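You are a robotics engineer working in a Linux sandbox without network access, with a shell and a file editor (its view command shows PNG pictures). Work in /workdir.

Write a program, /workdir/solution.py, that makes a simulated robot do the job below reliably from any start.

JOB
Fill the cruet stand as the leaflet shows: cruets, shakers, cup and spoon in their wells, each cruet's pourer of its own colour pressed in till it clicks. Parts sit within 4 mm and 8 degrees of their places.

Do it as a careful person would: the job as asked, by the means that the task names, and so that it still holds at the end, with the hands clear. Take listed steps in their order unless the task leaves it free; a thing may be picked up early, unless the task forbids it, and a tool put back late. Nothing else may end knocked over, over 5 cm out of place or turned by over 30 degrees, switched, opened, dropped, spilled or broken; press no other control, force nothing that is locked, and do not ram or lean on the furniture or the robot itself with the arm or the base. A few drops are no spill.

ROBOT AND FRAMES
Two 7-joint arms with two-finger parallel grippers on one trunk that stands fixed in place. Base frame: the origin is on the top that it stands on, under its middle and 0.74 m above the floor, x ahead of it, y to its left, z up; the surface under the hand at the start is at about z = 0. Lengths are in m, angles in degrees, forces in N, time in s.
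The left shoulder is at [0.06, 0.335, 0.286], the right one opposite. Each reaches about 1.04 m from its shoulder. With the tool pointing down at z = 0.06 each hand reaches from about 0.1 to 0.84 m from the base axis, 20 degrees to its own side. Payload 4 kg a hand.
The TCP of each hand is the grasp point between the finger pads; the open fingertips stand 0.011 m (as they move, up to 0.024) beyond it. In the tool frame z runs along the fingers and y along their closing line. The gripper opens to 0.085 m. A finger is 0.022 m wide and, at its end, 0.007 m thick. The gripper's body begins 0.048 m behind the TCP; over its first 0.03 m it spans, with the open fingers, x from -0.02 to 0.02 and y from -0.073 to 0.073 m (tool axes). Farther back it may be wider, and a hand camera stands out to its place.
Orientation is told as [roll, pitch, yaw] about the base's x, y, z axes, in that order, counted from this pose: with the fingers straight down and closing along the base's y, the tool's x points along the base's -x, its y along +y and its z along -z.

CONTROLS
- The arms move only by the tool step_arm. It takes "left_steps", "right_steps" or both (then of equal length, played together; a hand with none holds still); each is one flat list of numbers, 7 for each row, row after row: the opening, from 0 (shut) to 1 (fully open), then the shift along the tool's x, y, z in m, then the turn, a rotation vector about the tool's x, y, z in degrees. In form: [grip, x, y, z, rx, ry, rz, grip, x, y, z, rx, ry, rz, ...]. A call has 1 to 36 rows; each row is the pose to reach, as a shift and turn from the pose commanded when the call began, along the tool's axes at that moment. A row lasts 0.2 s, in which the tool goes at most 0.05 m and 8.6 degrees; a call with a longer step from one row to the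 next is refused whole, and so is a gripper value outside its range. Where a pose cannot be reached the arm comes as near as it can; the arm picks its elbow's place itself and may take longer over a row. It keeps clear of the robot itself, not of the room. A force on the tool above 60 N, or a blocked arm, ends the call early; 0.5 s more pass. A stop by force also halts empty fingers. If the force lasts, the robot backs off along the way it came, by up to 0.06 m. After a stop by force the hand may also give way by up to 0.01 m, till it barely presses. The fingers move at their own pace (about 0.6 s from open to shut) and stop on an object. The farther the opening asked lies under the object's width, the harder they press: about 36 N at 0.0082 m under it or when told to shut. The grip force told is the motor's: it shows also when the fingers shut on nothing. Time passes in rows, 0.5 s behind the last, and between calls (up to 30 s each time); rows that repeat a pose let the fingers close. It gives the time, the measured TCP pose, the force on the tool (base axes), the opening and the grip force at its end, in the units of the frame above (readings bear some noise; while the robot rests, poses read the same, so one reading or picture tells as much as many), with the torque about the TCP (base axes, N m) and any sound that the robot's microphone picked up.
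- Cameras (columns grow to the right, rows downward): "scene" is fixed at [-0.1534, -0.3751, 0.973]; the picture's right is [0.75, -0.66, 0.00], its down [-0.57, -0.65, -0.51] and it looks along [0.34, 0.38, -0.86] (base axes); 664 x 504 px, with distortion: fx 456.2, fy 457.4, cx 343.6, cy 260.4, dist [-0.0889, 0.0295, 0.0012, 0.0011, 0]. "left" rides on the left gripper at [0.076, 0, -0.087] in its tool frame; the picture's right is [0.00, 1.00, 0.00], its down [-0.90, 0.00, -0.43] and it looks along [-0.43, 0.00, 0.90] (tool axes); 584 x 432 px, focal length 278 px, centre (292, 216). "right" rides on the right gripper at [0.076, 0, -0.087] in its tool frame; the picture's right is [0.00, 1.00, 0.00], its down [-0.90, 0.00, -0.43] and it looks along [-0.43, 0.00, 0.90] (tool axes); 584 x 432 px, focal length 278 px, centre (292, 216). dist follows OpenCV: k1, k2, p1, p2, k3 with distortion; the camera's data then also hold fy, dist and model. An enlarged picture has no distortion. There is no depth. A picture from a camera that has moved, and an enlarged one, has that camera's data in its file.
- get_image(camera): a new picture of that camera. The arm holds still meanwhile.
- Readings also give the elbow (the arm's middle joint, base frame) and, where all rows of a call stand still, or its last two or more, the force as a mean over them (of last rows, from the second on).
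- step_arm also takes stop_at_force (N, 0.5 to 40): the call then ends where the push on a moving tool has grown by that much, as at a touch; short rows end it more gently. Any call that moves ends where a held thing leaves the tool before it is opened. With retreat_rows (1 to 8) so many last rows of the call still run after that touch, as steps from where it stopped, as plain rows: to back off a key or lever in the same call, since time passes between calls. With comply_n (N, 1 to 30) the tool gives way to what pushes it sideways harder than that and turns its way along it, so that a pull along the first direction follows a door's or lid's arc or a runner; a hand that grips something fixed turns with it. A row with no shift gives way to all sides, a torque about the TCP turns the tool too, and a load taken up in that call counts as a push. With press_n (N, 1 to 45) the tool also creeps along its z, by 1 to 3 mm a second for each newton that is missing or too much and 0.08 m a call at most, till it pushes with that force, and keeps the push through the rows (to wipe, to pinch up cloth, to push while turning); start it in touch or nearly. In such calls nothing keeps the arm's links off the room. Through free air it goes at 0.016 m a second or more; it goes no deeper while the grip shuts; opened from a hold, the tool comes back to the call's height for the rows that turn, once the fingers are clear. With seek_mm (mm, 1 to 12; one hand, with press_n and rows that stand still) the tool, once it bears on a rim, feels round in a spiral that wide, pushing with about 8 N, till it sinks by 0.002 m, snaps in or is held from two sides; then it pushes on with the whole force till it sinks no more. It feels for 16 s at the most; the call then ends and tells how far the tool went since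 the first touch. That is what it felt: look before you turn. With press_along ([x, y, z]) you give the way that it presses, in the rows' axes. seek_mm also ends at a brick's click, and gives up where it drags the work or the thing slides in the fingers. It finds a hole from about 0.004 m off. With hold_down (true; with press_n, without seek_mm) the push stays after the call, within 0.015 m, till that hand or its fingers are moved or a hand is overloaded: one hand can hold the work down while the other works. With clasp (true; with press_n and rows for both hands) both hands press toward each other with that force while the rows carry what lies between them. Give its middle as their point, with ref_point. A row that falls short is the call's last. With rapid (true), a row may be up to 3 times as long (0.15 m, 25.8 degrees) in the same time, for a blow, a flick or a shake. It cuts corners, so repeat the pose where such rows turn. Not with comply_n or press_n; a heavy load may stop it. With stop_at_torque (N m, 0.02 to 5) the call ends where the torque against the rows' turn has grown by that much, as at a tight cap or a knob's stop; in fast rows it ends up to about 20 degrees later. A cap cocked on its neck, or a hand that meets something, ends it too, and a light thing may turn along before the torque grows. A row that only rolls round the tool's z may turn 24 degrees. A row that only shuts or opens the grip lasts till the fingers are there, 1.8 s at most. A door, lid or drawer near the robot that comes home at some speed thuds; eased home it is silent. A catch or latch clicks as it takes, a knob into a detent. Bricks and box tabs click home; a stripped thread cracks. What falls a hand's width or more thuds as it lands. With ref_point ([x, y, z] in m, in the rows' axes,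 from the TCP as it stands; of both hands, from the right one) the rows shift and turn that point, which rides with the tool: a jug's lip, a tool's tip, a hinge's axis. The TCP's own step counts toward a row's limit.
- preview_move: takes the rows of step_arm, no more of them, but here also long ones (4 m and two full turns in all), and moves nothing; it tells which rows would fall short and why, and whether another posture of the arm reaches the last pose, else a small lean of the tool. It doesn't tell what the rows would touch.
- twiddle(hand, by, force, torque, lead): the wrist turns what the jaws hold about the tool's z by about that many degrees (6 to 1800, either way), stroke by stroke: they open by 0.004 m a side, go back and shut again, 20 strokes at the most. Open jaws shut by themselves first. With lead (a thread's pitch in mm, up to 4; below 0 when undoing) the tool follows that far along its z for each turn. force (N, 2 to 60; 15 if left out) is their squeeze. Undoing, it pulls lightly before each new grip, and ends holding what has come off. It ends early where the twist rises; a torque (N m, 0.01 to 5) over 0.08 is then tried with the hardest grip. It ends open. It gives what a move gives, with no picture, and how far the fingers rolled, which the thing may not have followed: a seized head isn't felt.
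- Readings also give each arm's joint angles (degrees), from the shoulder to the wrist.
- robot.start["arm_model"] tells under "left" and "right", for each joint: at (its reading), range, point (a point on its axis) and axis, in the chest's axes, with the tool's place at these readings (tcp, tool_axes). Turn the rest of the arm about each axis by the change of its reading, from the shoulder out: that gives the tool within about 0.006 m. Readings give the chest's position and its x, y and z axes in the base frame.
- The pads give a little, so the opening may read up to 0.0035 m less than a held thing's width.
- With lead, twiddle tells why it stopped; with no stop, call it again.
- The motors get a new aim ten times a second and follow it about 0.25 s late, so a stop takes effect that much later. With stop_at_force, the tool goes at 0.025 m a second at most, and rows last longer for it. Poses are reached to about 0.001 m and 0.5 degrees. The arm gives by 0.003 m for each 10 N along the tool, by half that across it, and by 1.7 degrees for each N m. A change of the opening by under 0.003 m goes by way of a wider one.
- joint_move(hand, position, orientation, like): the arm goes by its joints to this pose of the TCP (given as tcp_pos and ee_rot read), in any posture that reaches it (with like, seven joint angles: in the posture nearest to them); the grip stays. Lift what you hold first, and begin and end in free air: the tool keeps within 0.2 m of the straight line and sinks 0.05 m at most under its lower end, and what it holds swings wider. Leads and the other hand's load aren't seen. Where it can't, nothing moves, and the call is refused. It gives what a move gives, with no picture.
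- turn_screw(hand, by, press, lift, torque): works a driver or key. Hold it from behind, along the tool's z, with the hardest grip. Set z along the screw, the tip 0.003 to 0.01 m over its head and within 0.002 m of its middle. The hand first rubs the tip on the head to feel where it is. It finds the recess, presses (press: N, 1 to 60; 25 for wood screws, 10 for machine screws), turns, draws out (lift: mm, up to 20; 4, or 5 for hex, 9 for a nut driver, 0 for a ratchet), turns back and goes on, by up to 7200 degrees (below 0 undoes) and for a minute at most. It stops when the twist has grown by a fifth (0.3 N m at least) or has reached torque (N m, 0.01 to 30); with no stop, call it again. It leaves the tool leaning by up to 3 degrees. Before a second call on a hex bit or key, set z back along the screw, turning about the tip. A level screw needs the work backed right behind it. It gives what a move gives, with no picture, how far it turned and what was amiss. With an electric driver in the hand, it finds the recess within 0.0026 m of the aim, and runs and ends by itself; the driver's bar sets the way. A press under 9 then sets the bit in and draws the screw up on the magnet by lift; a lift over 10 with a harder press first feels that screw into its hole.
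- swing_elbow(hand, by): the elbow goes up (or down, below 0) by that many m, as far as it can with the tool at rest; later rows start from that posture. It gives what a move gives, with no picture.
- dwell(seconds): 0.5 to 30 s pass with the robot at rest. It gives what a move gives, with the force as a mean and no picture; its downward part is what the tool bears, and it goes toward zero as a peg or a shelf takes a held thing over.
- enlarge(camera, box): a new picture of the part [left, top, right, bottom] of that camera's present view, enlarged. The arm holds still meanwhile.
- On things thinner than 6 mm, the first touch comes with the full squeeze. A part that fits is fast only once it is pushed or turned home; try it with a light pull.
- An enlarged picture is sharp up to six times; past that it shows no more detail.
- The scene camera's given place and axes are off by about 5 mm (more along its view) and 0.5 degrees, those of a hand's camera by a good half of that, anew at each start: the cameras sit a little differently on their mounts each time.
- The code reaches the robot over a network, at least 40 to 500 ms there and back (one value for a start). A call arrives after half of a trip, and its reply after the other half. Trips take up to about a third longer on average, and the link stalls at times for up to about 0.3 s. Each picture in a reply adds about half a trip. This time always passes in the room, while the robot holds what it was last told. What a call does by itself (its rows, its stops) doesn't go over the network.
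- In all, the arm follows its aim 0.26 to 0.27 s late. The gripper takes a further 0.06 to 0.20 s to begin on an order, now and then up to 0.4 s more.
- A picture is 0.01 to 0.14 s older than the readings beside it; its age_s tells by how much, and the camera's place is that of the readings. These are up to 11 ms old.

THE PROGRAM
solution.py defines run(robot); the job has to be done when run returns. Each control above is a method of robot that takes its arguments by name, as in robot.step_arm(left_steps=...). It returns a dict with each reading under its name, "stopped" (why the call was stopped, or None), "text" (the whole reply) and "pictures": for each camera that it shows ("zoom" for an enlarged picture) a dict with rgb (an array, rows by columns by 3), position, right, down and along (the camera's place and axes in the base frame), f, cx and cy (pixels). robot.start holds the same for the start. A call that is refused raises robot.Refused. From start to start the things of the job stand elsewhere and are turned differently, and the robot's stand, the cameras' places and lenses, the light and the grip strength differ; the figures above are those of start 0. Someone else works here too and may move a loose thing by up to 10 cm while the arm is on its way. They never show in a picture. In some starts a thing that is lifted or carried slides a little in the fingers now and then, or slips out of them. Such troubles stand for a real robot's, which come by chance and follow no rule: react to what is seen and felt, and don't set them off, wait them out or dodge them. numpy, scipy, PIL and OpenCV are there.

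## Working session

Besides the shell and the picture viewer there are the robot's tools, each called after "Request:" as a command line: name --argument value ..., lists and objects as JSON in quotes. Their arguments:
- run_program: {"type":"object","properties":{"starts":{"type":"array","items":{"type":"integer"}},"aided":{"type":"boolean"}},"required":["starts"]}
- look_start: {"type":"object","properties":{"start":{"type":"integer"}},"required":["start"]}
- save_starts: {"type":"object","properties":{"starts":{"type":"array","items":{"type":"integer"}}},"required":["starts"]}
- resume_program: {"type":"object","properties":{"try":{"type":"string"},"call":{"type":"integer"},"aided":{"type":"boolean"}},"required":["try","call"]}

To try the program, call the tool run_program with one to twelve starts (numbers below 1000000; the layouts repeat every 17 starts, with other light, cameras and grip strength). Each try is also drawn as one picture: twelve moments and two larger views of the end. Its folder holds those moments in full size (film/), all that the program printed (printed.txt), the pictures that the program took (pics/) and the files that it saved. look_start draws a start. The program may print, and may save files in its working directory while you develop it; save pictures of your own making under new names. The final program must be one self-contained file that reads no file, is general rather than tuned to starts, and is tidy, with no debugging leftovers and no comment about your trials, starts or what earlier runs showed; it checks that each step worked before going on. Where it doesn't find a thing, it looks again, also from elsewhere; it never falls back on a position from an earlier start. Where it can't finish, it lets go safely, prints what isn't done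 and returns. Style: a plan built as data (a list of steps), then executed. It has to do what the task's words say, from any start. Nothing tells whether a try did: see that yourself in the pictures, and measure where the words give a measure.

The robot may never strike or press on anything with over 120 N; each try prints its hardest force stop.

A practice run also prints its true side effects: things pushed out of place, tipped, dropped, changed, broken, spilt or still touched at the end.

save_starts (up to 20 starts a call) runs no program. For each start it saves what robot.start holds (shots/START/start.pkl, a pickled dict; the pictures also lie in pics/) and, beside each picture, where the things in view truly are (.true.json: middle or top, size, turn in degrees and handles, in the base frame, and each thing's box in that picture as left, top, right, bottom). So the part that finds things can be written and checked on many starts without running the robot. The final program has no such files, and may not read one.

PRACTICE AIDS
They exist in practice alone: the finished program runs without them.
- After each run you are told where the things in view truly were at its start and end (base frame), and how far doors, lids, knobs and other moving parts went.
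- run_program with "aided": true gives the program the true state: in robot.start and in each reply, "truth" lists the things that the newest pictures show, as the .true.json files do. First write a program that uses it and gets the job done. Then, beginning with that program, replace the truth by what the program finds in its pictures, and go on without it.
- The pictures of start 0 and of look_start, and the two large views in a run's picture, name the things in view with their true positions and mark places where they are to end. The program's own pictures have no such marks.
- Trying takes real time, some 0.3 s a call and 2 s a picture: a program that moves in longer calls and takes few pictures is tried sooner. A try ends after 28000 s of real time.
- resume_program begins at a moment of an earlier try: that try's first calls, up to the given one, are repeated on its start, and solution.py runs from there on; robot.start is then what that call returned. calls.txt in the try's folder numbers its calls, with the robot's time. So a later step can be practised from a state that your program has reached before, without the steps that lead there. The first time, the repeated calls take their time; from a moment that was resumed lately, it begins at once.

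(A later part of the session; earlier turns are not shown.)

Request:
run_program --starts '[51,52,53,54,55,56,57,58,59,60,61,62]' --aided false

```text
start 51: the program ran to its end; ended at 1517 s after 897 calls; force stops 0; side effects: none; picture: runs/021_start51/film.png
truly, at the start (base frame, m): cruet stand middle [0.322, 0.069, 0.019], turned -93.0 degrees; oil cruet middle [0.457, 0.241, 0.071], turned 36.0 degrees; balsamic cruet middle [0.39, 0.538, 0.059], turned 90.0 degrees; lemon cruet middle [0.2, 0.432, 0.059], turned 12.0 degrees; syrup cruet middle [0.262, 0.269, 0.071], turned -105.0 degrees; steel mixing cup middle [0.193, -0.181, 0.028], turned -32.0 degrees; steel tablespoon middle [0.288, -0.117, 0.024], turned 104.0 degrees; salt shaker middle [0.306, 0.335, 0.047], turned 127.0 degrees; pepper shaker middle [0.181, 0.206, 0.035], turned -59.0 degrees; green pourer middle [0.205, -0.346, 0.029], turned 59.0 degrees; purple pourer middle [0.488, -0.341, 0.041], turned -26.0 degrees; yellow pourer middle [0.2, -0.262, 0.029], turned 152.0 degrees; orange pourer middle [0.442, -0.252, 0.041], turned 15.0 degrees; leaflet middle [0.62, 0.042, 0.133], turned -92.0 degrees; drying board middle [0.372, -0.238, 0.018], turned -90.0 degrees; bamboo board middle [0.359, 0.361, 0.006], turned -90.0 degrees
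truly, at the end (base frame, m): cruet stand middle [0.322, 0.069, 0.019], turned -93.0 degrees; oil cruet middle [0.369, 0.168, 0.073], turned -95.0 degrees; balsamic cruet middle [0.365, 0.1, 0.073], turned -93.0 degrees; lemon cruet middle [0.361, 0.034, 0.073], turned -97.0 degrees; syrup cruet middle [0.358, -0.033, 0.073], turned -91.0 degrees; steel mixing cup middle [0.29, 0.163, 0.042], turned 100.0 degrees; steel tablespoon middle [0.301, 0.095, 0.081], turned -93.0 degrees; salt shaker middle [0.291, 0.033, 0.049], turned -116.0 degrees; pepper shaker middle [0.288, -0.029, 0.049], turned -74.0 degrees; green pourer middle [0.369, 0.168, 0.147], turned -150.0 degrees; purple pourer middle [0.365, 0.1, 0.147], turned 60.0 degrees; yellow pourer middle [0.361, 0.034, 0.147], turned -94.0 degrees; orange pourer middle [0.358, -0.033, 0.147], turned 161.0 degrees
1110s the spoon slipped out of the fingers
1517s The cruet stand is filled.
seats: sta 322,69 oil 368,168 bal 365,101 lem 362,34 syr 359,-33 sal 290,35 pep 287,-29 cup 290,165 spo 300,96 yaw -93 cpu 82

start 52: the program ran to its end; ended at 1890 s after 1064 calls; force stops 0; side effects: none; picture: runs/021_start52/film.png
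truly, at the start (base frame, m): cruet stand middle [0.277, -0.098, 0.019], turned 2.0 degrees; oil cruet middle [0.289, 0.386, 0.059], turned -101.0 degrees; balsamic cruet middle [0.246, 0.464, 0.022], turned -134.0 degrees; lemon cruet middle [0.14, 0.165, 0.022], turned 92.0 degrees; syrup cruet middle [0.415, 0.348, 0.059], turned 166.0 degrees; steel mixing cup middle [0.459, -0.266, 0.04], turned -154.0 degrees; steel tablespoon middle [0.32, -0.506, 0.012], turned 3.0 degrees; salt shaker middle [0.28, 0.12, 0.047], turned -151.0 degrees; pepper shaker middle [0.436, 0.175, 0.047], turned -93.0 degrees; green pourer middle [0.42, -0.552, 0.029], turned -10.0 degrees; purple pourer middle [0.223, -0.541, 0.029], turned -117.0 degrees; yellow pourer middle [0.349, -0.272, 0.025], turned -92.0 degrees; orange pourer middle [0.368, -0.295, 0.041], turned -51.0 degrees; drying board middle [0.354, -0.375, 0.018], turned -89.0 degrees; leaflet middle [0.63, -0.084, 0.133], turned -89.0 degrees
truly, at the end (base frame, m): cruet stand middle [0.277, -0.098, 0.019], turned 2.0 degrees; oil cruet middle [0.175, -0.06, 0.073], turned 0.0 degrees; balsamic cruet middle [0.243, -0.057, 0.073], turned 1.0 degrees; lemon cruet middle [0.31, -0.055, 0.073], turned 4.0 degrees; syrup cruet middle [0.375, -0.053, 0.073], turned 1.0 degrees; steel mixing cup middle [0.185, -0.136, 0.042], turned 103.0 degrees; steel tablespoon middle [0.253, -0.12, 0.081], turned 2.0 degrees; salt shaker middle [0.314, -0.127, 0.049], turned 137.0 degrees; pepper shaker middle [0.379, -0.125, 0.049], turned -122.0 degrees; green pourer middle [0.175, -0.06, 0.147], turned 36.0 degrees; purple pourer middle [0.243, -0.057, 0.147], turned 51.0 degrees; yellow pourer middle [0.31, -0.055, 0.147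], turned 66.0 degrees; orange pourer middle [0.375, -0.053, 0.147], turned -126.0 degrees
1236s the salt shaker may have been moved
1890s The cruet stand is filled.
seats: sta 277,-98 oil 175,-59 bal 242,-57 lem 309,-55 syr 376,-53 sal 314,-127 pep 378,-125 cup 184,-137 spo 252,-121 yaw 2 cpu 104

start 53: the program ran to its end; ended at 1561 s after 985 calls; force stops 0; side effects: none; picture: runs/021_start53/film.png
truly, at the start (base frame, m): cruet stand middle [0.34, 0.125, 0.019], turned -179.0 degrees; oil cruet middle [0.348, 0.358, 0.071], turned -35.0 degrees; balsamic cruet middle [0.26, 0.287, 0.059], turned -123.0 degrees; lemon cruet middle [0.472, 0.262, 0.059], turned 93.0 degrees; syrup cruet middle [0.256, 0.628, 0.059], turned 91.0 degrees; steel mixing cup middle [0.326, -0.134, 0.04], turned -32.0 degrees; steel tablespoon middle [0.242, -0.253, 0.008], turned 53.0 degrees; salt shaker middle [0.392, 0.435, 0.047], turned -142.0 degrees; pepper shaker middle [0.174, 0.441, 0.018], turned 89.0 degrees; green pourer middle [0.405, 0.019, 0.013], turned 29.0 degrees; purple pourer middle [0.408, -0.063, 0.041], turned 114.0 degrees; yellow pourer middle [0.35, -0.276, 0.029], turned 102.0 degrees; orange pourer middle [0.337, 0.007, 0.029], turned 157.0 degrees; drying board middle [0.356, -0.137, 0.018], turned -90.0 degrees; leaflet middle [0.623, 0.101, 0.133], turned -92.0 degrees; bamboo board middle [0.356, 0.453, 0.006], turned -90.0 degrees
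truly, at the end (base frame, m): cruet stand middle [0.34, 0.125, 0.019], turned -179.0 degrees; oil cruet middle [0.442, 0.084, 0.073], turned 178.0 degrees; balsamic cruet middle [0.374, 0.085, 0.073], turned 180.0 degrees; lemon cruet middle [0.307, 0.083, 0.073], turned -179.0 degrees; syrup cruet middle [0.239, 0.081, 0.073], turned 180.0 degrees; steel mixing cup middle [0.432, 0.162, 0.042], turned 13.0 degrees; steel tablespoon middle [0.366, 0.147, 0.081], turned -179.0 degrees; salt shaker middle [0.303, 0.153, 0.049], turned -171.0 degrees; pepper shaker middle [0.239, 0.154, 0.049], turned -78.0 degrees; green pourer middle [0.442, 0.084, 0.147], turned 79.0 degrees; purple pourer middle [0.374, 0.085, 0.147], turned -67.0 degrees; yellow pourer middle [0.307, 0.083, 0.147], turned 133.0 degrees; orange pourer middle [0.239, 0.081, 0.147], turned 21.0 degrees
1561s The cruet stand is filled.
seats: sta 340,125 oil 441,85 bal 374,84 lem 307,83 syr 240,82 sal 303,155 pep 239,154 cup 433,163 spo 366,148 yaw -179 cpu 71

start 54: the program ran to its end; ended at 1802 s after 1131 calls; force stops 0; side effects: none; picture: runs/021_start54/film.png
truly, at the start (base frame, m): cruet stand middle [0.23, 0.01, 0.019], turned -86.0 degrees; oil cruet middle [0.193, 0.358, 0.059], turned 63.0 degrees; balsamic cruet middle [0.44, 0.121, 0.059], turned 148.0 degrees; lemon cruet middle [0.439, 0.312, 0.071], turned 39.0 degrees; syrup cruet middle [0.225, 0.233, 0.071], turned 13.0 degrees; steel mixing cup middle [0.549, -0.325, 0.026], turned -68.0 degrees; steel tablespoon middle [0.41, -0.168, 0.008], turned 56.0 degrees; salt shaker middle [0.461, 0.396, 0.047], turned 137.0 degrees; pepper shaker middle [0.455, 0.236, 0.047], turned -91.0 degrees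; green pourer middle [0.183, -0.402, 0.029], turned -174.0 degrees; purple pourer middle [0.341, -0.39, 0.041], turned -53.0 degrees; yellow pourer middle [0.27, -0.482, 0.013], turned 1.0 degrees; orange pourer middle [0.473, -0.146, 0.029], turned 105.0 degrees; leaflet middle [0.628, 0.0, 0.133], turned -90.0 degrees; drying board middle [0.357, -0.292, 0.018], turned -88.0 degrees
truly, at the end (base frame, m): cruet stand middle [0.23, 0.01, 0.019], turned -86.0 degrees; oil cruet middle [0.266, 0.113, 0.073], turned -89.0 degrees; balsamic cruet middle [0.269, 0.046, 0.073], turned -87.0 degrees; lemon cruet middle [0.274, -0.022, 0.073], turned -88.0 degrees; syrup cruet middle [0.281, -0.088, 0.073], turned -86.0 degrees; steel mixing cup middle [0.188, 0.101, 0.042], turned -24.0 degrees; steel tablespoon middle [0.206, 0.034, 0.081], turned -86.0 degrees; salt shaker middle [0.202, -0.028, 0.049], turned 67.0 degrees; pepper shaker middle [0.207, -0.093, 0.049], turned -162.0 degrees; green pourer middle [0.266, 0.113, 0.147], turned 175.0 degrees; purple pourer middle [0.269, 0.046, 0.147], turned 100.0 degrees; yellow pourer middle [0.274, -0.022, 0.147], turned -77.0 degrees; orange pourer middle [0.281, -0.088, 0.147], turned 63.0 degrees
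1346s no way to take the cup
1542s the spoon may have been moved
1802s The cruet stand is filled.
seats: sta 230,10 oil 265,113 bal 270,46 lem 274,-21 syr 279,-87 sal 203,-28 pep 207,-92 cup 188,101 spo 206,34 yaw -86 cpu 106

start 55: the program ran to its end; ended at 1803 s after 1075 calls; force stops 0; side effects: none; picture: runs/021_start55/film.png
truly, at the start (base frame, m): cruet stand middle [0.316, 0.058, 0.019], turned -90.0 degrees; oil cruet middle [0.208, 0.358, 0.059], turned 100.0 degrees; balsamic cruet middle [0.163, 0.403, 0.022], turned -84.0 degrees; lemon cruet middle [0.377, 0.336, 0.071], turned -17.0 degrees; syrup cruet middle [0.277, 0.26, 0.071], turned -115.0 degrees; steel mixing cup middle [0.345, -0.169, 0.04], turned 111.0 degrees; steel tablespoon middle [0.162, -0.132, 0.004], turned 129.0 degrees; salt shaker middle [0.546, 0.363, 0.017], turned -89.0 degrees; pepper shaker middle [0.356, 0.516, 0.035], turned 158.0 degrees; green pourer middle [0.332, -0.501, 0.013], turned -91.0 degrees; purple pourer middle [0.421, 0.143, 0.029], turned -76.0 degrees; yellow pourer middle [0.215, -0.331, 0.029], turned 5.0 degrees; orange pourer middle [0.45, -0.21, 0.041], turned -105.0 degrees; leaflet middle [0.615, 0.054, 0.133], turned -91.0 degrees; drying board middle [0.356, -0.237, 0.018], turned -90.0 degrees; bamboo board middle [0.362, 0.347, 0.006], turned -88.0 degrees
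truly, at the end (base frame, m): cruet stand middle [0.316, 0.058, 0.019], turned -90.0 degrees; oil cruet middle [0.358, 0.159, 0.073], turned -90.0 degrees; balsamic cruet middle [0.359, 0.092, 0.073], turned -90.0 degrees; lemon cruet middle [0.358, 0.024, 0.073], turned -89.0 degrees; syrup cruet middle [0.357, -0.042, 0.073], turned -90.0 degrees; steel mixing cup middle [0.28, 0.152, 0.042], turned 171.0 degrees; steel tablespoon middle [0.294, 0.085, 0.081], turned -90.0 degrees; salt shaker middle [0.286, 0.022, 0.049], turned 22.0 degrees; pepper shaker middle [0.286, -0.042, 0.049], turned -126.0 degrees; green pourer middle [0.358, 0.159, 0.147], turned -102.0 degrees; purple pourer middle [0.359, 0.092, 0.147], turned 44.0 degrees; yellow pourer middle [0.358, 0.024, 0.147], turned 156.0 degrees; orange pourer middle [0.357, -0.042, 0.147], turned -151.0 degrees
1803s The cruet stand is filled.
seats: sta 316,58 oil 358,159 bal 358,92 lem 358,25 syr 358,-42 sal 286,22 pep 286,-42 cup 280,152 spo 293,84 yaw -90 cpu 83

start 56: the program ran to its end; ended at 1898 s after 1046 calls; force stops 0; side effects: none; picture: runs/021_start56/film.png
truly, at the start (base frame, m): cruet stand middle [0.259, 0.023, 0.019], turned -180.0 degrees; oil cruet middle [0.195, 0.394, 0.059], turned -83.0 degrees; balsamic cruet middle [0.352, 0.318, 0.071], turned 159.0 degrees; lemon cruet middle [0.462, 0.39, 0.071], turned -171.0 degrees; syrup cruet middle [0.324, 0.533, 0.059], turned -133.0 degrees; steel mixing cup middle [0.368, -0.133, 0.04], turned 174.0 degrees; steel tablespoon middle [0.462, -0.283, 0.016], turned -6.0 degrees; salt shaker middle [0.467, 0.184, 0.035], turned 45.0 degrees; pepper shaker middle [0.452, 0.533, 0.017], turned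 2.0 degrees; green pourer middle [0.467, -0.099, 0.041], turned 100.0 degrees; purple pourer middle [0.332, -0.313, 0.041], turned -160.0 degrees; yellow pourer middle [0.48, -0.156, 0.041], turned -123.0 degrees; orange pourer middle [0.452, -0.027, 0.029], turned 24.0 degrees; drying board middle [0.358, -0.209, 0.018], turned -97.0 degrees; bamboo board middle [0.347, 0.358, 0.006], turned -89.0 degrees; leaflet middle [0.628, 0.064, 0.133], turned -89.0 degrees
truly, at the end (base frame, m): cruet stand middle [0.259, 0.023, 0.019], turned -180.0 degrees; oil cruet middle [0.36, -0.019, 0.073], turned -180.0 degrees; balsamic cruet middle [0.293, -0.019, 0.073], turned 180.0 degrees; lemon cruet middle [0.225, -0.019, 0.073], turned 177.0 degrees; syrup cruet middle [0.159, -0.02, 0.073], turned -178.0 degrees; steel mixing cup middle [0.353, 0.06, 0.042], turned -156.0 degrees; steel tablespoon middle [0.286, 0.041, 0.08], turned -180.0 degrees; salt shaker middle [0.222, 0.053, 0.049], turned -1.0 degrees; pepper shaker middle [0.159, 0.052, 0.049], turned 149.0 degrees; green pourer middle [0.36, -0.019, 0.147], turned 11.0 degrees; purple pourer middle [0.293, -0.019, 0.147], turned 6.0 degrees; yellow pourer middle [0.225, -0.019, 0.147], turned -52.0 degrees; orange pourer middle [0.158, -0.02, 0.147], turned 10.0 degrees
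1898s The cruet stand is filled.
seats: sta 259,23 oil 360,-19 bal 293,-19 lem 226,-19 syr 159,-19 sal 223,53 pep 159,53 cup 353,59 spo 285,46 yaw -180 cpu 74

start 57: the program ran to its end; ended at 1906 s after 1002 calls; force stops 0; side effects: none; picture: runs/021_start57/film.png
truly, at the start (base frame, m): cruet stand middle [0.35, 0.039, 0.019], turned -16.0 degrees; oil cruet middle [0.256, 0.557, 0.022], turned 1.0 degrees; balsamic cruet middle [0.554, 0.353, 0.022], turned 90.0 degrees; lemon cruet middle [0.206, 0.364, 0.059], turned 126.0 degrees; syrup cruet middle [0.322, 0.413, 0.071], turned 23.0 degrees; steel mixing cup middle [0.438, -0.236, 0.04], turned 23.0 degrees; steel tablespoon middle [0.345, -0.359, 0.014], turned -9.0 degrees; salt shaker middle [0.179, 0.506, 0.018], turned -94.0 degrees; pepper shaker middle [0.187, 0.236, 0.035], turned 128.0 degrees; green pourer middle [0.438, -0.134, 0.041], turned 120.0 degrees; purple pourer middle [0.297, -0.386, 0.013], turned -43.0 degrees; yellow pourer middle [0.201, -0.372, 0.029], turned -170.0 degrees; orange pourer middle [0.18, -0.257, 0.029], turned 92.0 degrees; leaflet middle [0.619, 0.03, 0.133], turned -90.0 degrees; drying board middle [0.356, -0.237, 0.018], turned -90.0 degrees
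truly, at the end (base frame, m): cruet stand middle [0.35, 0.039, 0.019], turned -16.0 degrees; oil cruet middle [0.264, 0.107, 0.073], turned -17.0 degrees; balsamic cruet middle [0.33, 0.089, 0.073], turned -17.0 degrees; lemon cruet middle [0.393, 0.071, 0.073], turned -19.0 degrees; syrup cruet middle [0.459, 0.051, 0.073], turned -16.0 degrees; steel mixing cup middle [0.25, 0.031, 0.042], turned 51.0 degrees; steel tablespoon middle [0.318, 0.026, 0.081], turned -16.0 degrees; salt shaker middle [0.377, 0.001, 0.049], turned -150.0 degrees; pepper shaker middle [0.437, -0.019, 0.049], turned 81.0 degrees; green pourer middle [0.264, 0.107, 0.147], turned 104.0 degrees; purple pourer middle [0.33, 0.089, 0.147], turned -137.0 degrees; yellow pourer middle [0.393, 0.071, 0.147], turned -144.0 degrees; orange pourer middle [0.459, 0.051, 0.147], turned 91.0 degrees
1906s The cruet stand is filled.
seats: sta 350,39 oil 265,108 bal 330,89 lem 394,70 syr 458,51 sal 376,0 pep 437,-18 cup 250,31 spo 319,25 yaw -16 cpu 76

start 58: the program ran to its end; ended at 1911 s after 1101 calls; force stops 0; side effects: none; picture: runs/021_start58/film.png
truly, at the start (base frame, m): cruet stand middle [0.308, -0.05, 0.019], turned -90.0 degrees; oil cruet middle [0.322, 0.376, 0.071], turned -121.0 degrees; balsamic cruet middle [0.558, 0.319, 0.022], turned -88.0 degrees; lemon cruet middle [0.206, 0.342, 0.059], turned 25.0 degrees; syrup cruet middle [0.453, 0.398, 0.071], turned -167.0 degrees; steel mixing cup middle [0.388, -0.488, 0.033], turned 177.0 degrees; steel tablespoon middle [0.332, -0.369, 0.016], turned 146.0 degrees; salt shaker middle [0.301, 0.116, 0.034], turned -176.0 degrees; pepper shaker middle [0.172, 0.167, 0.018], turned -85.0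 degrees; green pourer middle [0.194, -0.028, 0.029], turned -140.0 degrees; purple pourer middle [0.456, 0.01, 0.029], turned 173.0 degrees; yellow pourer middle [0.438, -0.195, 0.029], turned -117.0 degrees; orange pourer middle [0.389, -0.356, 0.041], turned 40.0 degrees; drying board middle [0.347, -0.335, 0.018], turned -92.0 degrees; leaflet middle [0.613, -0.071, 0.133], turned -93.0 degrees; bamboo board middle [0.359, 0.272, 0.006], turned -86.0 degrees
truly, at the end (base frame, m): cruet stand middle [0.308, -0.05, 0.019], turned -90.0 degrees; oil cruet middle [0.349, 0.049, 0.073], turned -89.0 degrees; balsamic cruet middle [0.349, -0.016, 0.073], turned -90.0 degrees; lemon cruet middle [0.35, -0.084, 0.073], turned -89.0 degrees; syrup cruet middle [0.352, -0.151, 0.073], turned -90.0 degrees; steel mixing cup middle [0.272, 0.044, 0.042], turned -48.0 degrees; steel tablespoon middle [0.286, -0.023, 0.081], turned -90.0 degrees; salt shaker middle [0.278, -0.086, 0.049], turned 77.0 degrees; pepper shaker middle [0.28, -0.15, 0.049], turned -9.0 degrees; green pourer middle [0.349, 0.049, 0.147], turned 142.0 degrees; purple pourer middle [0.349, -0.016, 0.147], turned 129.0 degrees; yellow pourer middle [0.35, -0.084, 0.147], turned -27.0 degrees; orange pourer middle [0.352, -0.151, 0.147], turned -4.0 degrees
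269s the oil cruet slipped out of the fingers
976s the green pourer slipped out of the fingers
1408s the pepper shaker may have been moved
1911s The cruet stand is filled.
seats: sta 308,-50 oil 350,50 bal 350,-17 lem 350,-84 syr 351,-151 sal 278,-86 pep 279,-150 cup 272,44 spo 286,-24 yaw -90 cpu 72

start 59: the program ran to its end; ended at 1596 s after 907 calls; force stops 0; side effects: none; picture: runs/021_start59/film.png
truly, at the start (base frame, m): cruet stand middle [0.192, -0.132, 0.019], turned 171.0 degrees; oil cruet middle [0.435, 0.116, 0.071], turned 64.0 degrees; balsamic cruet middle [0.421, -0.05, 0.059], turned -3.0 degrees; lemon cruet middle [0.205, 0.255, 0.059], turned -59.0 degrees; syrup cruet middle [0.176, 0.022, 0.059], turned 128.0 degrees; steel mixing cup middle [0.469, -0.537, 0.04], turned 7.0 degrees; steel tablespoon middle [0.256, -0.536, 0.024], turned -147.0 degrees; salt shaker middle [0.309, 0.309, 0.035], turned -53.0 degrees; pepper shaker middle [0.262, 0.061, 0.047], turned 22.0 degrees; green pourer middle [0.417, -0.427, 0.041], turned 105.0 degrees; purple pourer middle [0.442, -0.258, 0.029], turned -103.0 degrees; yellow pourer middle [0.192, -0.351, 0.029], turned 59.0 degrees; orange pourer middle [0.385, -0.509, 0.041], turned -162.0 degrees; leaflet middle [0.625, -0.118, 0.133], turned -89.0 degrees; drying board middle [0.369, -0.49, 0.018], turned -92.0 degrees; bamboo board middle [0.364, 0.143, 0.006], turned -85.0 degrees
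truly, at the end (base frame, m): cruet stand middle [0.192, -0.132, 0.019], turned 171.0 degrees; oil cruet middle [0.284, -0.189, 0.073], turned 170.0 degrees; balsamic cruet middle [0.219, -0.177, 0.073], turned 170.0 degrees; lemon cruet middle [0.152, -0.167, 0.073], turned 172.0 degrees; syrup cruet middle [0.086, -0.157, 0.073], turned 169.0 degrees; steel mixing cup middle [0.29, -0.111, 0.042], turned -2.0 degrees; steel tablespoon middle [0.22, -0.114, 0.081], turned 171.0 degrees; salt shaker middle [0.161, -0.097, 0.049], turned -77.0 degrees; pepper shaker middle [0.098, -0.086, 0.049], turned -2.0 degrees; green pourer middle [0.284, -0.189, 0.147], turned -174.0 degrees; purple pourer middle [0.219, -0.177, 0.147], turned -25.0 degrees; yellow pourer middle [0.152, -0.167, 0.147], turned 142.0 degrees; orange pourer middle [0.086, -0.157, 0.147], turned 159.0 degrees
1596s The cruet stand is filled.
seats: sta 192,-131 oil 285,-189 bal 218,-178 lem 152,-168 syr 86,-157 sal 161,-96 pep 98,-86 cup 290,-111 spo 221,-113 yaw 171 cpu 67

start 60: the program ran to its end; ended at 1686 s after 871 calls; force stops 0; side effects: none; picture: runs/021_start60/film.png
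truly, at the start (base frame, m): cruet stand middle [0.235, 0.022, 0.019], turned -91.0 degrees; oil cruet middle [0.316, 0.474, 0.059], turned 79.0 degrees; balsamic cruet middle [0.343, 0.39, 0.071], turned 67.0 degrees; lemon cruet middle [0.293, 0.203, 0.071], turned 114.0 degrees; syrup cruet middle [0.42, 0.122, 0.059], turned 10.0 degrees; steel mixing cup middle [0.285, -0.209, 0.04], turned 15.0 degrees; steel tablespoon middle [0.419, -0.207, 0.015], turned -166.0 degrees; salt shaker middle [0.156, 0.225, 0.035], turned 167.0 degrees; pepper shaker middle [0.48, 0.325, 0.017], turned -87.0 degrees; green pourer middle [0.22, -0.453, 0.029], turned -127.0 degrees; purple pourer middle [0.275, -0.356, 0.025], turned 91.0 degrees; yellow pourer middle [0.15, -0.374, 0.029], turned -99.0 degrees; orange pourer middle [0.385, -0.485, 0.013], turned -1.0 degrees; leaflet middle [0.567, 0.019, 0.133], turned -90.0 degrees; drying board middle [0.306, -0.287, 0.018], turned -90.0 degrees
truly, at the end (base frame, m): cruet stand middle [0.235, 0.022, 0.019], turned -91.0 degrees; oil cruet middle [0.278, 0.121, 0.073], turned -92.0 degrees; balsamic cruet middle [0.278, 0.053, 0.073], turned -90.0 degrees; lemon cruet middle [0.276, -0.013, 0.073], turned -93.0 degrees; syrup cruet middle [0.274, -0.08, 0.073], turned -91.0 degrees; steel mixing cup middle [0.201, 0.116, 0.042], turned 135.0 degrees; steel tablespoon middle [0.213, 0.049, 0.081], turned -91.0 degrees; salt shaker middle [0.205, -0.013, 0.049], turned -73.0 degrees; pepper shaker middle [0.203, -0.078, 0.049], turned -103.0 degrees; green pourer middle [0.278, 0.121, 0.147], turned -129.0 degrees; purple pourer middle [0.278, 0.053, 0.147], turned 65.0 degrees; yellow pourer middle [0.276, -0.013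, 0.147], turned -117.0 degrees; orange pourer middle [0.274, -0.08, 0.147], turned -125.0 degrees
1686s The cruet stand is filled.
seats: sta 235,22 oil 279,121 bal 277,54 lem 276,-13 syr 275,-80 sal 204,-14 pep 203,-78 cup 201,116 spo 213,48 yaw -91 cpu 66

start 61: the program ran to its end; ended at 1843 s after 1057 calls; force stops 0; side effects: none; picture: runs/021_start61/film.png
truly, at the start (base frame, m): cruet stand middle [0.21, 0.084, 0.019], turned -172.0 degrees; oil cruet middle [0.393, 0.437, 0.071], turned 83.0 degrees; balsamic cruet middle [0.471, 0.149, 0.059], turned -10.0 degrees; lemon cruet middle [0.399, 0.197, 0.059], turned 169.0 degrees; syrup cruet middle [0.432, 0.308, 0.071], turned 115.0 degrees; steel tablespoon middle [0.414, -0.15, 0.014], turned 175.0 degrees; salt shaker middle [0.43, 0.518, 0.035], turned 62.0 degrees; pepper shaker middle [0.469, 0.453, 0.047], turned -4.0 degrees; green pourer middle [0.398, -0.25, 0.041], turned 59.0 degrees; purple pourer middle [0.456, -0.173, 0.041], turned 25.0 degrees; orange pourer middle [0.324, -0.316, 0.041], turned 84.0 degrees; drying board middle [0.356, -0.237, 0.018], turned -90.0 degrees; leaflet middle [0.621, 0.099, 0.133], turned -93.0 degrees; bamboo board middle [0.356, 0.353, 0.006], turned -90.0 degrees
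truly, at the end (base frame, m): cruet stand middle [0.21, 0.084, 0.019], turned -172.0 degrees; oil cruet middle [0.316, 0.056, 0.073], turned -173.0 degrees; balsamic cruet middle [0.249, 0.048, 0.073], turned -174.0 degrees; lemon cruet middle [0.183, 0.038, 0.073], turned -175.0 degrees; syrup cruet middle [0.117, 0.029, 0.073], turned -174.0 degrees; steel mixing cup middle [0.299, 0.133, 0.042], turned 156.0 degrees; steel tablespoon middle [0.234, 0.109, 0.081], turned -172.0 degrees; salt shaker middle [0.171, 0.108, 0.049], turned -96.0 degrees; pepper shaker middle [0.108, 0.101, 0.049], turned -98.0 degrees; green pourer middle [0.316, 0.056, 0.147], turned 127.0 degrees; purple pourer middle [0.249, 0.048, 0.147], turned 62.0 degrees; yellow pourer middle [0.183, 0.038, 0.147], turned 58.0 degrees; orange pourer middle [0.117, 0.029, 0.147], turned -153.0 degrees
972s the orange pourer slipped out of the fingers
1499s the spoon may have been moved
1843s The cruet stand is filled.
seats: sta 210,84 oil 315,56 bal 249,47 lem 183,38 syr 116,29 sal 171,109 pep 107,101 cup 299,133 spo 233,110 yaw -172 cpu 100

start 62: the program ran to its end; ended at 1664 s after 1102 calls; force stops 0; side effects: none; picture: runs/021_start62/film.png
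truly, at the start (base frame, m): cruet stand middle [0.287, -0.059, 0.019], turned -90.0 degrees; oil cruet middle [0.452, -0.035, 0.059], turned 156.0 degrees; balsamic cruet middle [0.332, 0.194, 0.071], turned 101.0 degrees; syrup cruet middle [0.414, 0.239, 0.071], turned 98.0 degrees; steel mixing cup middle [0.345, -0.272, 0.04], turned 58.0 degrees; steel tablespoon middle [0.127, -0.237, 0.004], turned 92.0 degrees; salt shaker middle [0.176, 0.357, 0.017], turned 80.0 degrees; pepper shaker middle [0.46, 0.062, 0.035], turned -167.0 degrees; green pourer middle [0.29, -0.483, 0.029], turned 146.0 degrees; purple pourer middle [0.47, -0.15, 0.029], turned -55.0 degrees; yellow pourer middle [0.199, -0.436, 0.029], turned 162.0 degrees; orange pourer middle [0.221, -0.251, 0.029], turned 73.0 degrees; leaflet middle [0.613, -0.022, 0.133], turned -90.0 degrees; drying board middle [0.356, -0.337, 0.018], turned -90.0 degrees
truly, at the end (base frame, m): cruet stand middle [0.287, -0.059, 0.019], turned -90.0 degrees; oil cruet middle [0.328, 0.043, 0.073], turned -93.0 degrees; balsamic cruet middle [0.328, -0.025, 0.073], turned -91.0 degrees; lemon cruet middle [0.33, -0.092, 0.073], turned -87.0 degrees; syrup cruet middle [0.329, -0.159, 0.073], turned -91.0 degrees; steel mixing cup middle [0.25, 0.034, 0.042], turned 148.0 degrees; steel tablespoon middle [0.265, -0.032, 0.081], turned -90.0 degrees; salt shaker middle [0.256, -0.094, 0.049], turned -47.0 degrees; pepper shaker middle [0.257, -0.16, 0.049], turned -1.0 degrees; green pourer middle [0.328, 0.043, 0.147], turned 97.0 degrees; purple pourer middle [0.328, -0.025, 0.147], turned -100.0 degrees; yellow pourer middle [0.33, -0.092, 0.147], turned 151.0 degrees; orange pourer middle [0.329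, -0.159, 0.147], turned 27.0 degrees
1023s the salt shaker may have been moved
1664s The cruet stand is filled.
seats: sta 287,-59 oil 329,42 bal 329,-25 lem 329,-92 syr 329,-159 sal 257,-95 pep 257,-159 cup 251,35 spo 265,-33 yaw -90 cpu 83
```

```bash
cd /workdir; grep -n "spoon" runs/021_start56/log.txt | grep -v "support\|search" | tail -50 | cut -c1-170; for s in 51 52 53 54 55 56 57 58 59 60 61 62; do echo $s $(grep -c "> adjust spoon" runs/021_start$s/log.txt) $(grep "< sitting spoon" runs/021_start$s/log.txt | wc -l) $(grep -c STOP.*block runs/021_start$s/log.txt) $(grep -c REFUSED runs/021_start$s/log.txt); done
```

```text
1:   0.0 > survey [oil cruet..spoon]
28: 150.3   find_part [v0..v13] [0.53,spoon@[ 462. -284.   15.]]
41:        spoon@[ 462. -284.   15.] cpu17
42: 150.3 > make_room [oil cruet..spoon]
461:1342.1 > seat [spoon]
462:1342.1  > bring spoon False
463:1342.1   > look spoon
464:1365.7    polish [v161,v162,v163,v164] [0.56,spoon@[ 461. -284.   16.]]
467:1365.7   < way spoon@[ 461. -284.   16.] = Pick(right c8.4 slant37 w14 z83 restNone)  cpu0
468:1365.7   > grip spoon@[ 461. -284.   16.] Pick(right c8.4 slant37 w14 z83 restNone) [v161,v162,v163,v164]
479:1442.2     load v170 best 0.00 moved [ 0.2 -0.2 -0.6] 0.1deg w13.9 spoon@[285.  45. 128.] 
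494:1505.8  > bring spoon False
495:1505.8   > look spoon
502:1534.7    < sitting spoon = spoon@[285.  42.  79.]  cpu0
507:1534.7   < sitting spoon = spoon@[285.  42.  79.]  cpu0
508:1534.7    > adjust spoon@[285.  42.  79.] . . [v173,v174,v175,v176]
509:1534.7     > grip spoon@[285.  42.  79.] Pick(right c2.9 slant37 w14 z83 restNone) [v173,v174,v175,v176]
518:1592.3   < straighten spoon@[285.  42.  79.] = True  cpu1
520:1592.3  > bring spoon False
521:1592.3   > look spoon
527:1624.0    < sitting spoon = spoon@[285.  41.  79.]  cpu0
532:1624.0   < sitting spoon = spoon@[285.  41.  79.]  cpu0
533:1624.0    > adjust spoon@[285.  41.  79.] . . [v178,v179,v180,v181]
534:1624.0     > grip spoon@[285.  41.  79.] Pick(right c2.1 slant37 w14 z83 restNone) [v178,v179,v180,v181]
543:1669.4   < straighten spoon@[285.  41.  79.] = True  cpu1
545:1669.4  > bring spoon False
546:1669.4   > look spoon
552:1699.0    < sitting spoon = spoon@[286.  41.  79.]  cpu0
557:1699.0   < sitting spoon = spoon@[286.  41.  79.]  cpu0
558:1699.0    > adjust spoon@[286.  41.  79.] . . [v183,v184,v185,v186]
559:1699.0     > grip spoon@[286.  41.  79.] Pick(right c2.2 slant37 w14 z83 restNone) [v183,v184,v185,v186]
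568:1740.0   < straighten spoon@[286.  41.  79.] = True  cpu1
570:1740.0  > bring spoon False
571:1740.0   > look spoon
577:1754.3    < sitting spoon = spoon@[286.  41.  78.]  cpu0
582:1754.3   < sitting spoon = spoon@[286.  41.  78.]  cpu0
583:1754.3    > adjust spoon@[286.  41.  78.] . . [v188,v189,v190,v191]
584:1754.3     > grip spoon@[286.  41.  78.] Pick(right c2.2 slant37 w14 z83 restNone) [v188,v189,v190,v191]
593:1800.2   < straighten spoon@[286.  41.  78.] = True  cpu1
595:1800.2  > bring spoon False
596:1800.2   > look spoon
602:1831.9    < sitting spoon = spoon@[286.  41.  79.]  cpu0
607:1831.9   < sitting spoon = spoon@[286.  41.  79.]  cpu0
608:1831.9   < straighten spoon@[286.  41.  79.] = False  cpu0
610:1831.9 > inspect [oil cruet..spoon]
652:1886.1  < sitting spoon = spoon@[286.  41.  78.]  cpu0
51 1 5 0 0
52 1 5 0 1
53 1 5 0 0
54 1 5 0 2
55 1 5 0 0
56 4 11 0 0
57 1 5 0 1
58 0 3 0 0
59 2 7 0 0
60 1 5 0 0
61 2 7 0 4
62 1 5 0 1
```

```bash
cd /workdir && cat lg.sh; ./lg.sh 021_start54 1250 1500 "support|refresh|check_stand" | cut -c1-190
```

```text
#!/bin/bash
# lg.sh RUN t0 t1 [exclude-regex]
awk -v a=$2 -v b=$3 '{t=$1+0; if ($1 ~ /^[0-9.]+$/) cur=t; if (cur>=a && cur<=b) print}' /workdir/runs/$1/log.txt | grep -Ev "< (refresh|measure_load|look |bring|overview)|> let_go|${4:-XXXX}" | sed -E 's/ +cpu[0-9]+//; s/ +/ /g; s/step_arm //; s/.stop_at_force.: /f/; s/\[ /[/g' | cut -c1-${W:-190}
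1250.9 polish [v160,v161,v162,v163] [0.11,cup@[619. 626. 34.]]
1250.9 find_part [v160,v161,v162,v163] [0.15,cup@[687. 627. 33.]]
1257.8 polish [v160..v165] [0.08,cup@[681. 628. 31.]]
1257.8 find_part [v160..v165] [0.09,cup@[705. 630. 25.]]
1269.9 polish [v162..v167] [0.06,cup@[680. 632. 34.]]
1269.9 find_part [v162..v167] [0.08,cup@[747. 612. 39.]]
1269.9 > overview
1319.0 > search [cup] [v168..v175] []
1319.0 find_part [v168..v175] [0.26,cup@[128. 626. 27.]]
1319.0 < search = None 
 cup@[128. 626. 27.]
1340.7 polish [v176,v177,v178,v179] [0.16,cup@[125. 628. 27.]]
1340.7 find_part [v176,v177,v178,v179] [0.29,cup@[291. 629. 26.]]
1345.7 polish [v176..v181] [0.27,cup@[300. 629. 25.]]
1345.7 find_part [v176..v181] [0.25,cup@[279. 627. 30.]]
1345.7 < way cup@[300. 629. 25.] = None
1345.7 > clear_round [cup@[187. 101. 42.],cup@[300. 629. 25.]]
1345.7 < clear_round = False
1345.7 > draw_out cup@[300. 629. 25.]
1345.7 PRINT no way to take the cup
1345.7 > free_hands
1351.8 call 842 {f15} [304.9 605.9 227.1] F [0.6, 0.2, -0.6] w44.3 
1351.8 > bring cup False
1351.8 > look cup
1359.4 polish [v182,v183,v184,v185] [0.11,cup@[300. 630. 22.]]
1359.4 find_part [v182,v183,v184,v185] [0.28,cup@[114. 627. 30.]]
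1363.8 polish [v182..v187] [0.12,cup@[114. 628. 31.]]
1363.8 find_part [v182..v187] [0.34,cup@[-17. 541. 39.]]
1372.4 polish [v184..v189] [0.02,cup@[-19. 540. 40.]]
1372.4 find_part [v184..v189] [0.08,cup@[5. 402. 34.]]
1372.4 > overview
1423.5 > search [cup] [v190..v197] []
1423.5 find_part [v190..v197] [0.25,cup@[553. -312. 31.]]
1423.5 < search = None 
 cup@[553. -312. 31.]
1434.5 polish [v198,v199,v200,v201] [0.13,cup@[546. -318. 28.]]
1434.5 find_part [v198,v199,v200,v201] [0.39,cup@[549. -325. 26.]]
1434.5 < way cup@[549. -325. 26.] = Pick(right c9.0 slant75 w58 z53 rest[420. -300. 12.])
1434.5 > grip cup@[549. -325. 26.] Pick(right c9.0 slant75 w58 z53 rest[420. -300. 12.]) [v198,v199,v200,v201]
1451.9 call 910 {f5} [572.9 -325.9 37.7] F [0.2, -1.2, 0.1] w70.2 
1454.7 < close_on right = None
1458.0 call 913 {f15} [573. -326.9 87.4] F [0.6, -0.6, -1.8] w57.6 
1458.0 > put right P[420. -300. 12.]
1458.0 < choose_place right = [Place(c8.4 [187. 101. 14.] yaw-101),[stand]]
1458.0 < search = [.,.,.,.,.,.,.,.,.,.,.,.,.,.,.,.,.,.,.,.,.,.,.,.]
1491.8 load v205 best 0.00 moved [0.3 -0.4 0. ] 0.6deg w57.6 cup@[188. 100. 92.] 
1491.8 > lower right P[187. 101. 14.] 0.02
```

```bash
cd /workdir && ./lg.sh 021_start56 1365 1800 "support|refresh|check_stand|polish|look" | cut -c1-170; python rp.py 021_start56 176 181 186 196 2>&1 | tail -3
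```

```text
1365.7 < way spoon@[461. -284. 16.] = Pick(right c8.4 slant37 w14 z83 restNone)
1365.7 > grip spoon@[461. -284. 16.] Pick(right c8.4 slant37 w14 z83 restNone) [v161,v162,v163,v164]
1385.2 call 789 {f5} [462.9 -266.6 41. ] F [0.3, 0.4, 0.5] w26.1 
1388.5 call 790 {f2.5} [462.7 -270.7 36.7] F [0.2, 0.1, 1.7] w26.1 STOP touch
1391.3 < close_on right = None
1394.5 call 793 {f15} [462.6 -270.2 85.6] F [-0.6, 0.7, -0.4] w13.9 
1394.5 > put right None
1394.5 < choose_place right = [Place(c4.6 [285. 53. 14.] yaw-180),[stand]]
1394.5 < search = [.,.,.,.,.,.,.,.,.,.,.,.]
1423.1 < search = [.,.,.,.,.,.,.,.,.,.,.,.,.]
1442.2 load v170 best 0.00 moved [0.2 -0.2 -0.6] 0.1deg w13.9 spoon@[285. 45. 128.] 
1448.2 < search = [.,.,.,.,.,.,.,.,.,.,.,.,.,.,.,.,.,.]
1484.8 find_furniture [v171,v172] [0.12,stand@[260. 31. 19.]]
1484.8 > lower right P[285. 52. 14.] 0.02
1496.2 call 836 {f2.5} [285.1 64. 111.6] F [-0.4, 0.2, -0.9] w13.9 
1500.1 call 837 {f3} [284.6 64.1 96.8] F [-0.4, 0.3, 0.4] w13.9 STOP touch
1500.1 < lower = True
1505.8 < put = True
1505.8 > bring spoon False
1505.8 < search = [.,.,.,.,.,.,.,.,.,.,.,.,.,.,.]
1534.7 < sitting spoon = spoon@[285. 42. 79.]
1534.7 < sitting spoon = spoon@[285. 42. 79.]
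1534.7 > adjust spoon@[285. 42. 79.] . . [v173,v174,v175,v176]
1534.7 > grip spoon@[285. 42. 79.] Pick(right c2.9 slant37 w14 z83 restNone) [v173,v174,v175,v176]
1568.3 call 871 {f5} [284.9 62.5 102.2] F [-0.4, 0.2, -0.1] w26.0 
1572.1 call 872 {f2.5} [284.7 57.7 96. ] F [-0.1, -0.3, -0.5] w26.0 
1574.7 < close_on right = None
1580.5 call 875 {f12} [284.2 62.6 96.4] F [0.0, 0.5, 0.0] w14.0 
1587.1 call 879 {f2.5} [284.6 63.3 95.2] F [-0.1, 0.6, 1.0] w14.0 STOP touch
1592.3 < straighten spoon@[285. 42. 79.] = True
1592.3 > bring spoon False
1624.0 < sitting spoon = spoon@[285. 41. 79.]
1624.0 < sitting spoon = spoon@[285. 41. 79.]
1624.0 > adjust spoon@[285. 41. 79.] . . [v178,v179,v180,v181]
1624.0 > grip spoon@[285. 41. 79.] Pick(right c2.1 slant37 w14 z83 restNone) [v178,v179,v180,v181]
1645.2 call 911 {f5} [284.7 61.9 101.6] F [-0.1, 0.7, 0.0] w25.4 
1648.8 call 912 {f2.5} [284.8 58.2 96.9] F [0.6, -0.6, -1.4] w25.9 
1651.5 < close_on right = None
1657.4 call 915 {f12} [285.2 63.2 96.4] F [-0.4, 0.9, -0.4] w13.9 
1664.3 call 919 {f2.5} [285.1 63.4 96.2] F [0.4, 0.1, 0.9] w13.9 STOP touch
1669.4 < straighten spoon@[285. 41. 79.] = True
1669.4 > bring spoon False
1699.0 < sitting spoon = spoon@[286. 41. 79.]
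1699.0 < sitting spoon = spoon@[286. 41. 79.]
1699.0 > adjust spoon@[286. 41. 79.] . . [v183,v184,v185,v186]
1699.0 > grip spoon@[286. 41. 79.] Pick(right c2.2 slant37 w14 z83 restNone) [v183,v184,v185,v186]
1720.6 call 949 {f5} [285.1 62.4 101.2] F [0.2, 0.1, -0.3] w25.9 
1724.2 call 950 {f2.5} [285.6 58.1 96. ] F [-0.1, 0.5, -0.5] w25.9 
1727.0 < close_on right = None
1732.9 call 953 {f12} [285.5 62.7 96.1] F [-0.2, -0.1, 0.9] w13.8 
1734.9 call 954 {f2.5} [286.1 62.8 95.4] F [0.3, 0.1, 0.2] w13.8 STOP touch
1740.0 < straighten spoon@[286. 41. 79.] = True
1740.0 > bring spoon False
1754.3 < sitting spoon = spoon@[286. 41. 78.]
1754.3 < sitting spoon = spoon@[286. 41. 78.]
1754.3 > adjust spoon@[286. 41. 78.] . . [v188,v189,v190,v191]
1754.3 > grip spoon@[286. 41. 78.] Pick(right c2.2 slant37 w14 z83 restNone) [v188,v189,v190,v191]
1776.3 call 978 {f5} [286. 61.9 100.6] F [0.0, -0.1, 0.3] w26.1 
1779.8 call 979 {f2.5} [285.7 57.9 96.6] F [-0.3, 0.0, 0.3] w26.1 
1782.5 < close_on right = None
1788.4 call 982 {f12} [285. 62.7 96.7] F [-0.9, 0.8, 0.5] w13.7 
1795.0 call 986 {f2.5} [285.5 63.7 95.5] F [0.7, 0.5, 0.9] w13.7 STOP touch
```

```bash
cd /workdir && ./lg.sh 021_start54 0 200 "support|refresh|check_stand|labelled" | cut -c1-150; grep -n "cup" runs/021_start54/log.txt | head -30 | cut -c1-150; cat rp.py
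```

```text
 0.0 > survey [oil cruet..spoon]
 0.0 > overview
 62.5 find_furniture [v0..v7] [0.37,stand@[227. 9. 19.]]
 62.5 find_furniture [v0..v7] [0.37,leaflet@[627. 1. 133.]]
 62.5 > calibrate [v0..v7]
 120.0 find_furniture [v0..v13] [0.37,stand@[228. 9. 19.]]
 120.0 calibrated [v0..v13] stand@[230. 10. 19.]
 120.0 find_furniture [v0..v13] [0.42,leaflet@[628. -0. 133.]]
 120.0 find_furniture [v0..v13] [0.49,drying board@[358. -291. 18.]]
 120.0 find_furniture [v0..v13] [0.38,bamboo board@[344. 314. 6.]]
 120.0 > search [oil cruet..spoon] [v0..v13]
 120.0 find_part [v0..v13] [0.45,oil cruet@[193. 358. 59.]]
 120.0 find_part [v0..v13] [0.47,balsamic cruet@[440. 121. 59.]]
 120.0 find_part [v0..v13] [0.53,lemon cruet@[439. 312. 71.]]
 120.0 find_part [v0..v13] [0.60,syrup cruet@[225. 233. 71.]]
 120.0 find_part [v0..v13] [0.43,green pourer@[183. -402. 29.]]
 120.0 find_part [v0..v13] [0.41,purple pourer@[341. -390. 41.]]
 120.0 find_part [v0..v13] [0.43,yellow pourer@[269. -482. 13.]]
 120.0 find_part [v0..v13] [0.45,orange pourer@[473. -146. 29.]]
 120.0 find_part [v0..v13] [0.46,salt shaker@[460. 397. 46.]]
 120.0 find_part [v0..v13] [0.48,pepper shaker@[455. 236. 46.]]
 120.0 find_part [v0..v13] [0.22,cup@[552. -312. 37.]]
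 120.0 find_part [v0..v13] [0.57,spoon@[410. -168. 8.]]
 120.0 find_part [v0..v13] [0.26,cup@[619. 627. 34.]]
 120.0 < search = None 
 oil cruet@[193. 358. 59.]
 balsamic cruet@[440. 121. 59.]
 lemon cruet@[439. 312. 71.]
 syrup cruet@[225. 233. 71.]
 green pourer@[183. -402. 29.]
 purple pourer@[341. -390. 41.]
 yellow pourer@[269. -482. 13.]
 orange pourer@[473. -146. 29.]
 salt shaker@[460. 397. 46.]
 pepper shaker@[455. 236. 46.]
 cup@[619. 627. 34.]
 spoon@[410. -168. 8.]
 120.0 > make_room [oil cruet..spoon]
 120.0 < way syrup cruet@[225. 233. 71.] = Pick(right c3.9 slant0 w26 z127 restNone)
 120.0 < way spoon@[410. -168. 8.] = Pick(right c26.6 slant90 w45 z111 rest[380. -305. 14.])
 120.0 > set_aside spoon
 120.0 > look spoon
 172.3 polish [v14,v15,v16,v17] [0.59,spoon@[411. -168. 9.]]
 172.3 < way spoon@[411. -168. 9.] = Pick(right c16.8 slant90 w14 z74 rest[380. -305. 14.])
 172.3 > grip spoon@[411. -168. 9.] Pick(right c16.8 slant90 w14 z74 rest[380. -305. 14.]) [v14,v15,v16,v17]
 198.3 call 96 {f5} [401.1 -165.7 40. ] F [0.5, -0.8, -1.1] w26.3 
23: 120.0   find_part [v0..v13] [0.22,cup@[ 552. -312.   37.]]
25: 120.0   find_part [v0..v13] [0.26,cup@[619. 627.  34.]]
37:        cup@[619. 627.  34.]
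447:1217.1 > seat [cup]
448:1217.1  > bring cup False
449:1217.1   > look cup
450:1250.9    polish [v160,v161,v162,v163] [0.11,cup@[619. 626.  34.]]
451:1250.9    find_part [v160,v161,v162,v163] [0.15,cup@[687. 627.  33.]]
452:1257.8    polish [v160..v165] [0.08,cup@[681. 628.  31.]]
453:1257.8    find_part [v160..v165] [0.09,cup@[705. 630.  25.]]
454:1269.9    polish [v162..v167] [0.06,cup@[680. 632.  34.]]
455:1269.9    find_part [v162..v167] [0.08,cup@[747. 612.  39.]]
458:1319.0    > search [cup] [v168..v175] []
459:1319.0     find_part [v168..v175] [0.26,cup@[128. 626.  27.]]
461:        cup@[128. 626.  27.] cpu1
462:1340.7    polish [v176,v177,v178,v179] [0.16,cup@[125. 628.  27.]]
463:1340.7    find_part [v176,v177,v178,v179] [0.29,cup@[291. 629.  26.]]
464:1345.7    polish [v176..v181] [0.27,cup@[300. 629.  25.]]
465:1345.7    find_part [v176..v181] [0.25,cup@[279. 627.  30.]]
468:1345.7   < way cup@[300. 629.  25.] = None  cpu0
469:1345.7   > clear_round [cup@[187. 101.  42.],cup@[300. 629.  25.]]
471:1345.7   > draw_out cup@[300. 629.  25.]
472:1345.7  PRINT no way to take the cup
475:1351.8  > bring cup False
476:1351.8   > look cup
477:1359.4    polish [v182,v183,v184,v185] [0.11,cup@[300. 630.  22.]]
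478:1359.4    find_part [v182,v183,v184,v185] [0.28,cup@[114. 627.  30.]]
479:1363.8    polish [v182..v187] [0.12,cup@[114. 628.  31.]]
480:1363.8    find_part [v182..v187] [0.34,cup@[-17. 541.  39.]]
481:1372.4    polish [v184..v189] [0.02,cup@[-19. 540.  40.]]
"""replay helper: R=Run('015_start0'); R.view(n); R.job(n)"""
from dv import *
class Run:
    def __init__(s,name):
        s.dir='/workdir/runs/'+name; s.recs=[]; f=open(s.dir+'/views.pkl','rb')
        while True:
            try: s.recs.append(pickle.load(f))
            except Exception: break
        s.layout=int(name.split('start')[1].split('_')[0])%17; s.lenses={}; s.S=pickle.load(open(f'/workdir/shots/{s.layout}/start.pkl','rb'))
    def lens(s,r):
        key=(r['hand'],r['mount'].tobytes(),r['balance'] and r['balance'][1])
        if key not in s.lenses:
            l=Lens(s.S['pictures'][r['hand']],np.eye(4)); l.mount,l.stretch=r['mount'],r['stretch']
            if r['balance']: l.balance(*r['balance'])
            s.lenses[key]=l
        return s.lenses[key]
    def view(s,n,final=True):
        r=s.recs[n]; p=dict(r['picture']); p['rgb']=cv2.imdecode(np.frombuffer(p['rgb'],np.uint8),1)
        lr=[x for x in s.recs if x.get('hand')==r['hand']][-1] if final else r
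        v=View(p,s.lens(lr),r['tool'],r['body']); v.raw=p['rgb']; v.number=n; v.hand=r['hand']; return v
    def job(s,n):
        r=s.recs[n]; j=Job(Fake(s.S)); j.arms[0].readings.update(r['readings']); j.room.bounds=r['bounds'].copy(); j.room.unseen_height=0
        al={t.name:t for t in j.furniture}|j.parts
        j.things.update({k:al[k].at(p) for k,p in r['things'].items()}); j.seated=set(r['seated'])
        for a in j.arms:
            ls=[x for x in s.recs if x.get('hand')==a.hand]
            if ls: a.lens=s.lens(ls[-1])
            if a.hand in r['loads']: a.load=al[r['loads'][a.hand][0]].at(r['loads'][a.hand][1])
        return j
    def show(s,ns,z=1.0,cols=3,w=600,out='/workdir/tmp/m.png',extra=lambda n:[],mask=False,marks=True):
        ims=[]
        for n in ns:
            j=s.job(min(n+1,len(s.recs)-1)) ; j0=s.job(n); v=s.view(n)
            th=list(j0.things.values())+[a.held for a in j0.arms if a.load is not None]
            ims.append(draw(v,(th if marks else [])+extra(n),2,mask,others=th))
        cv2.imwrite(out,mont(ims,cols,w,['v%d %.0fs %s'%(n,s.recs[n]['clock'],'/'.join(s.recs[n]['stack'][-2:])) for n in ns]))
if __name__=='__main__':
    Run(sys.argv[1]).show([int(a) for a in sys.argv[2:] if a!='-'],cols=3 if len(sys.argv)>4 else 2,marks='-' not in sys.argv)
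```

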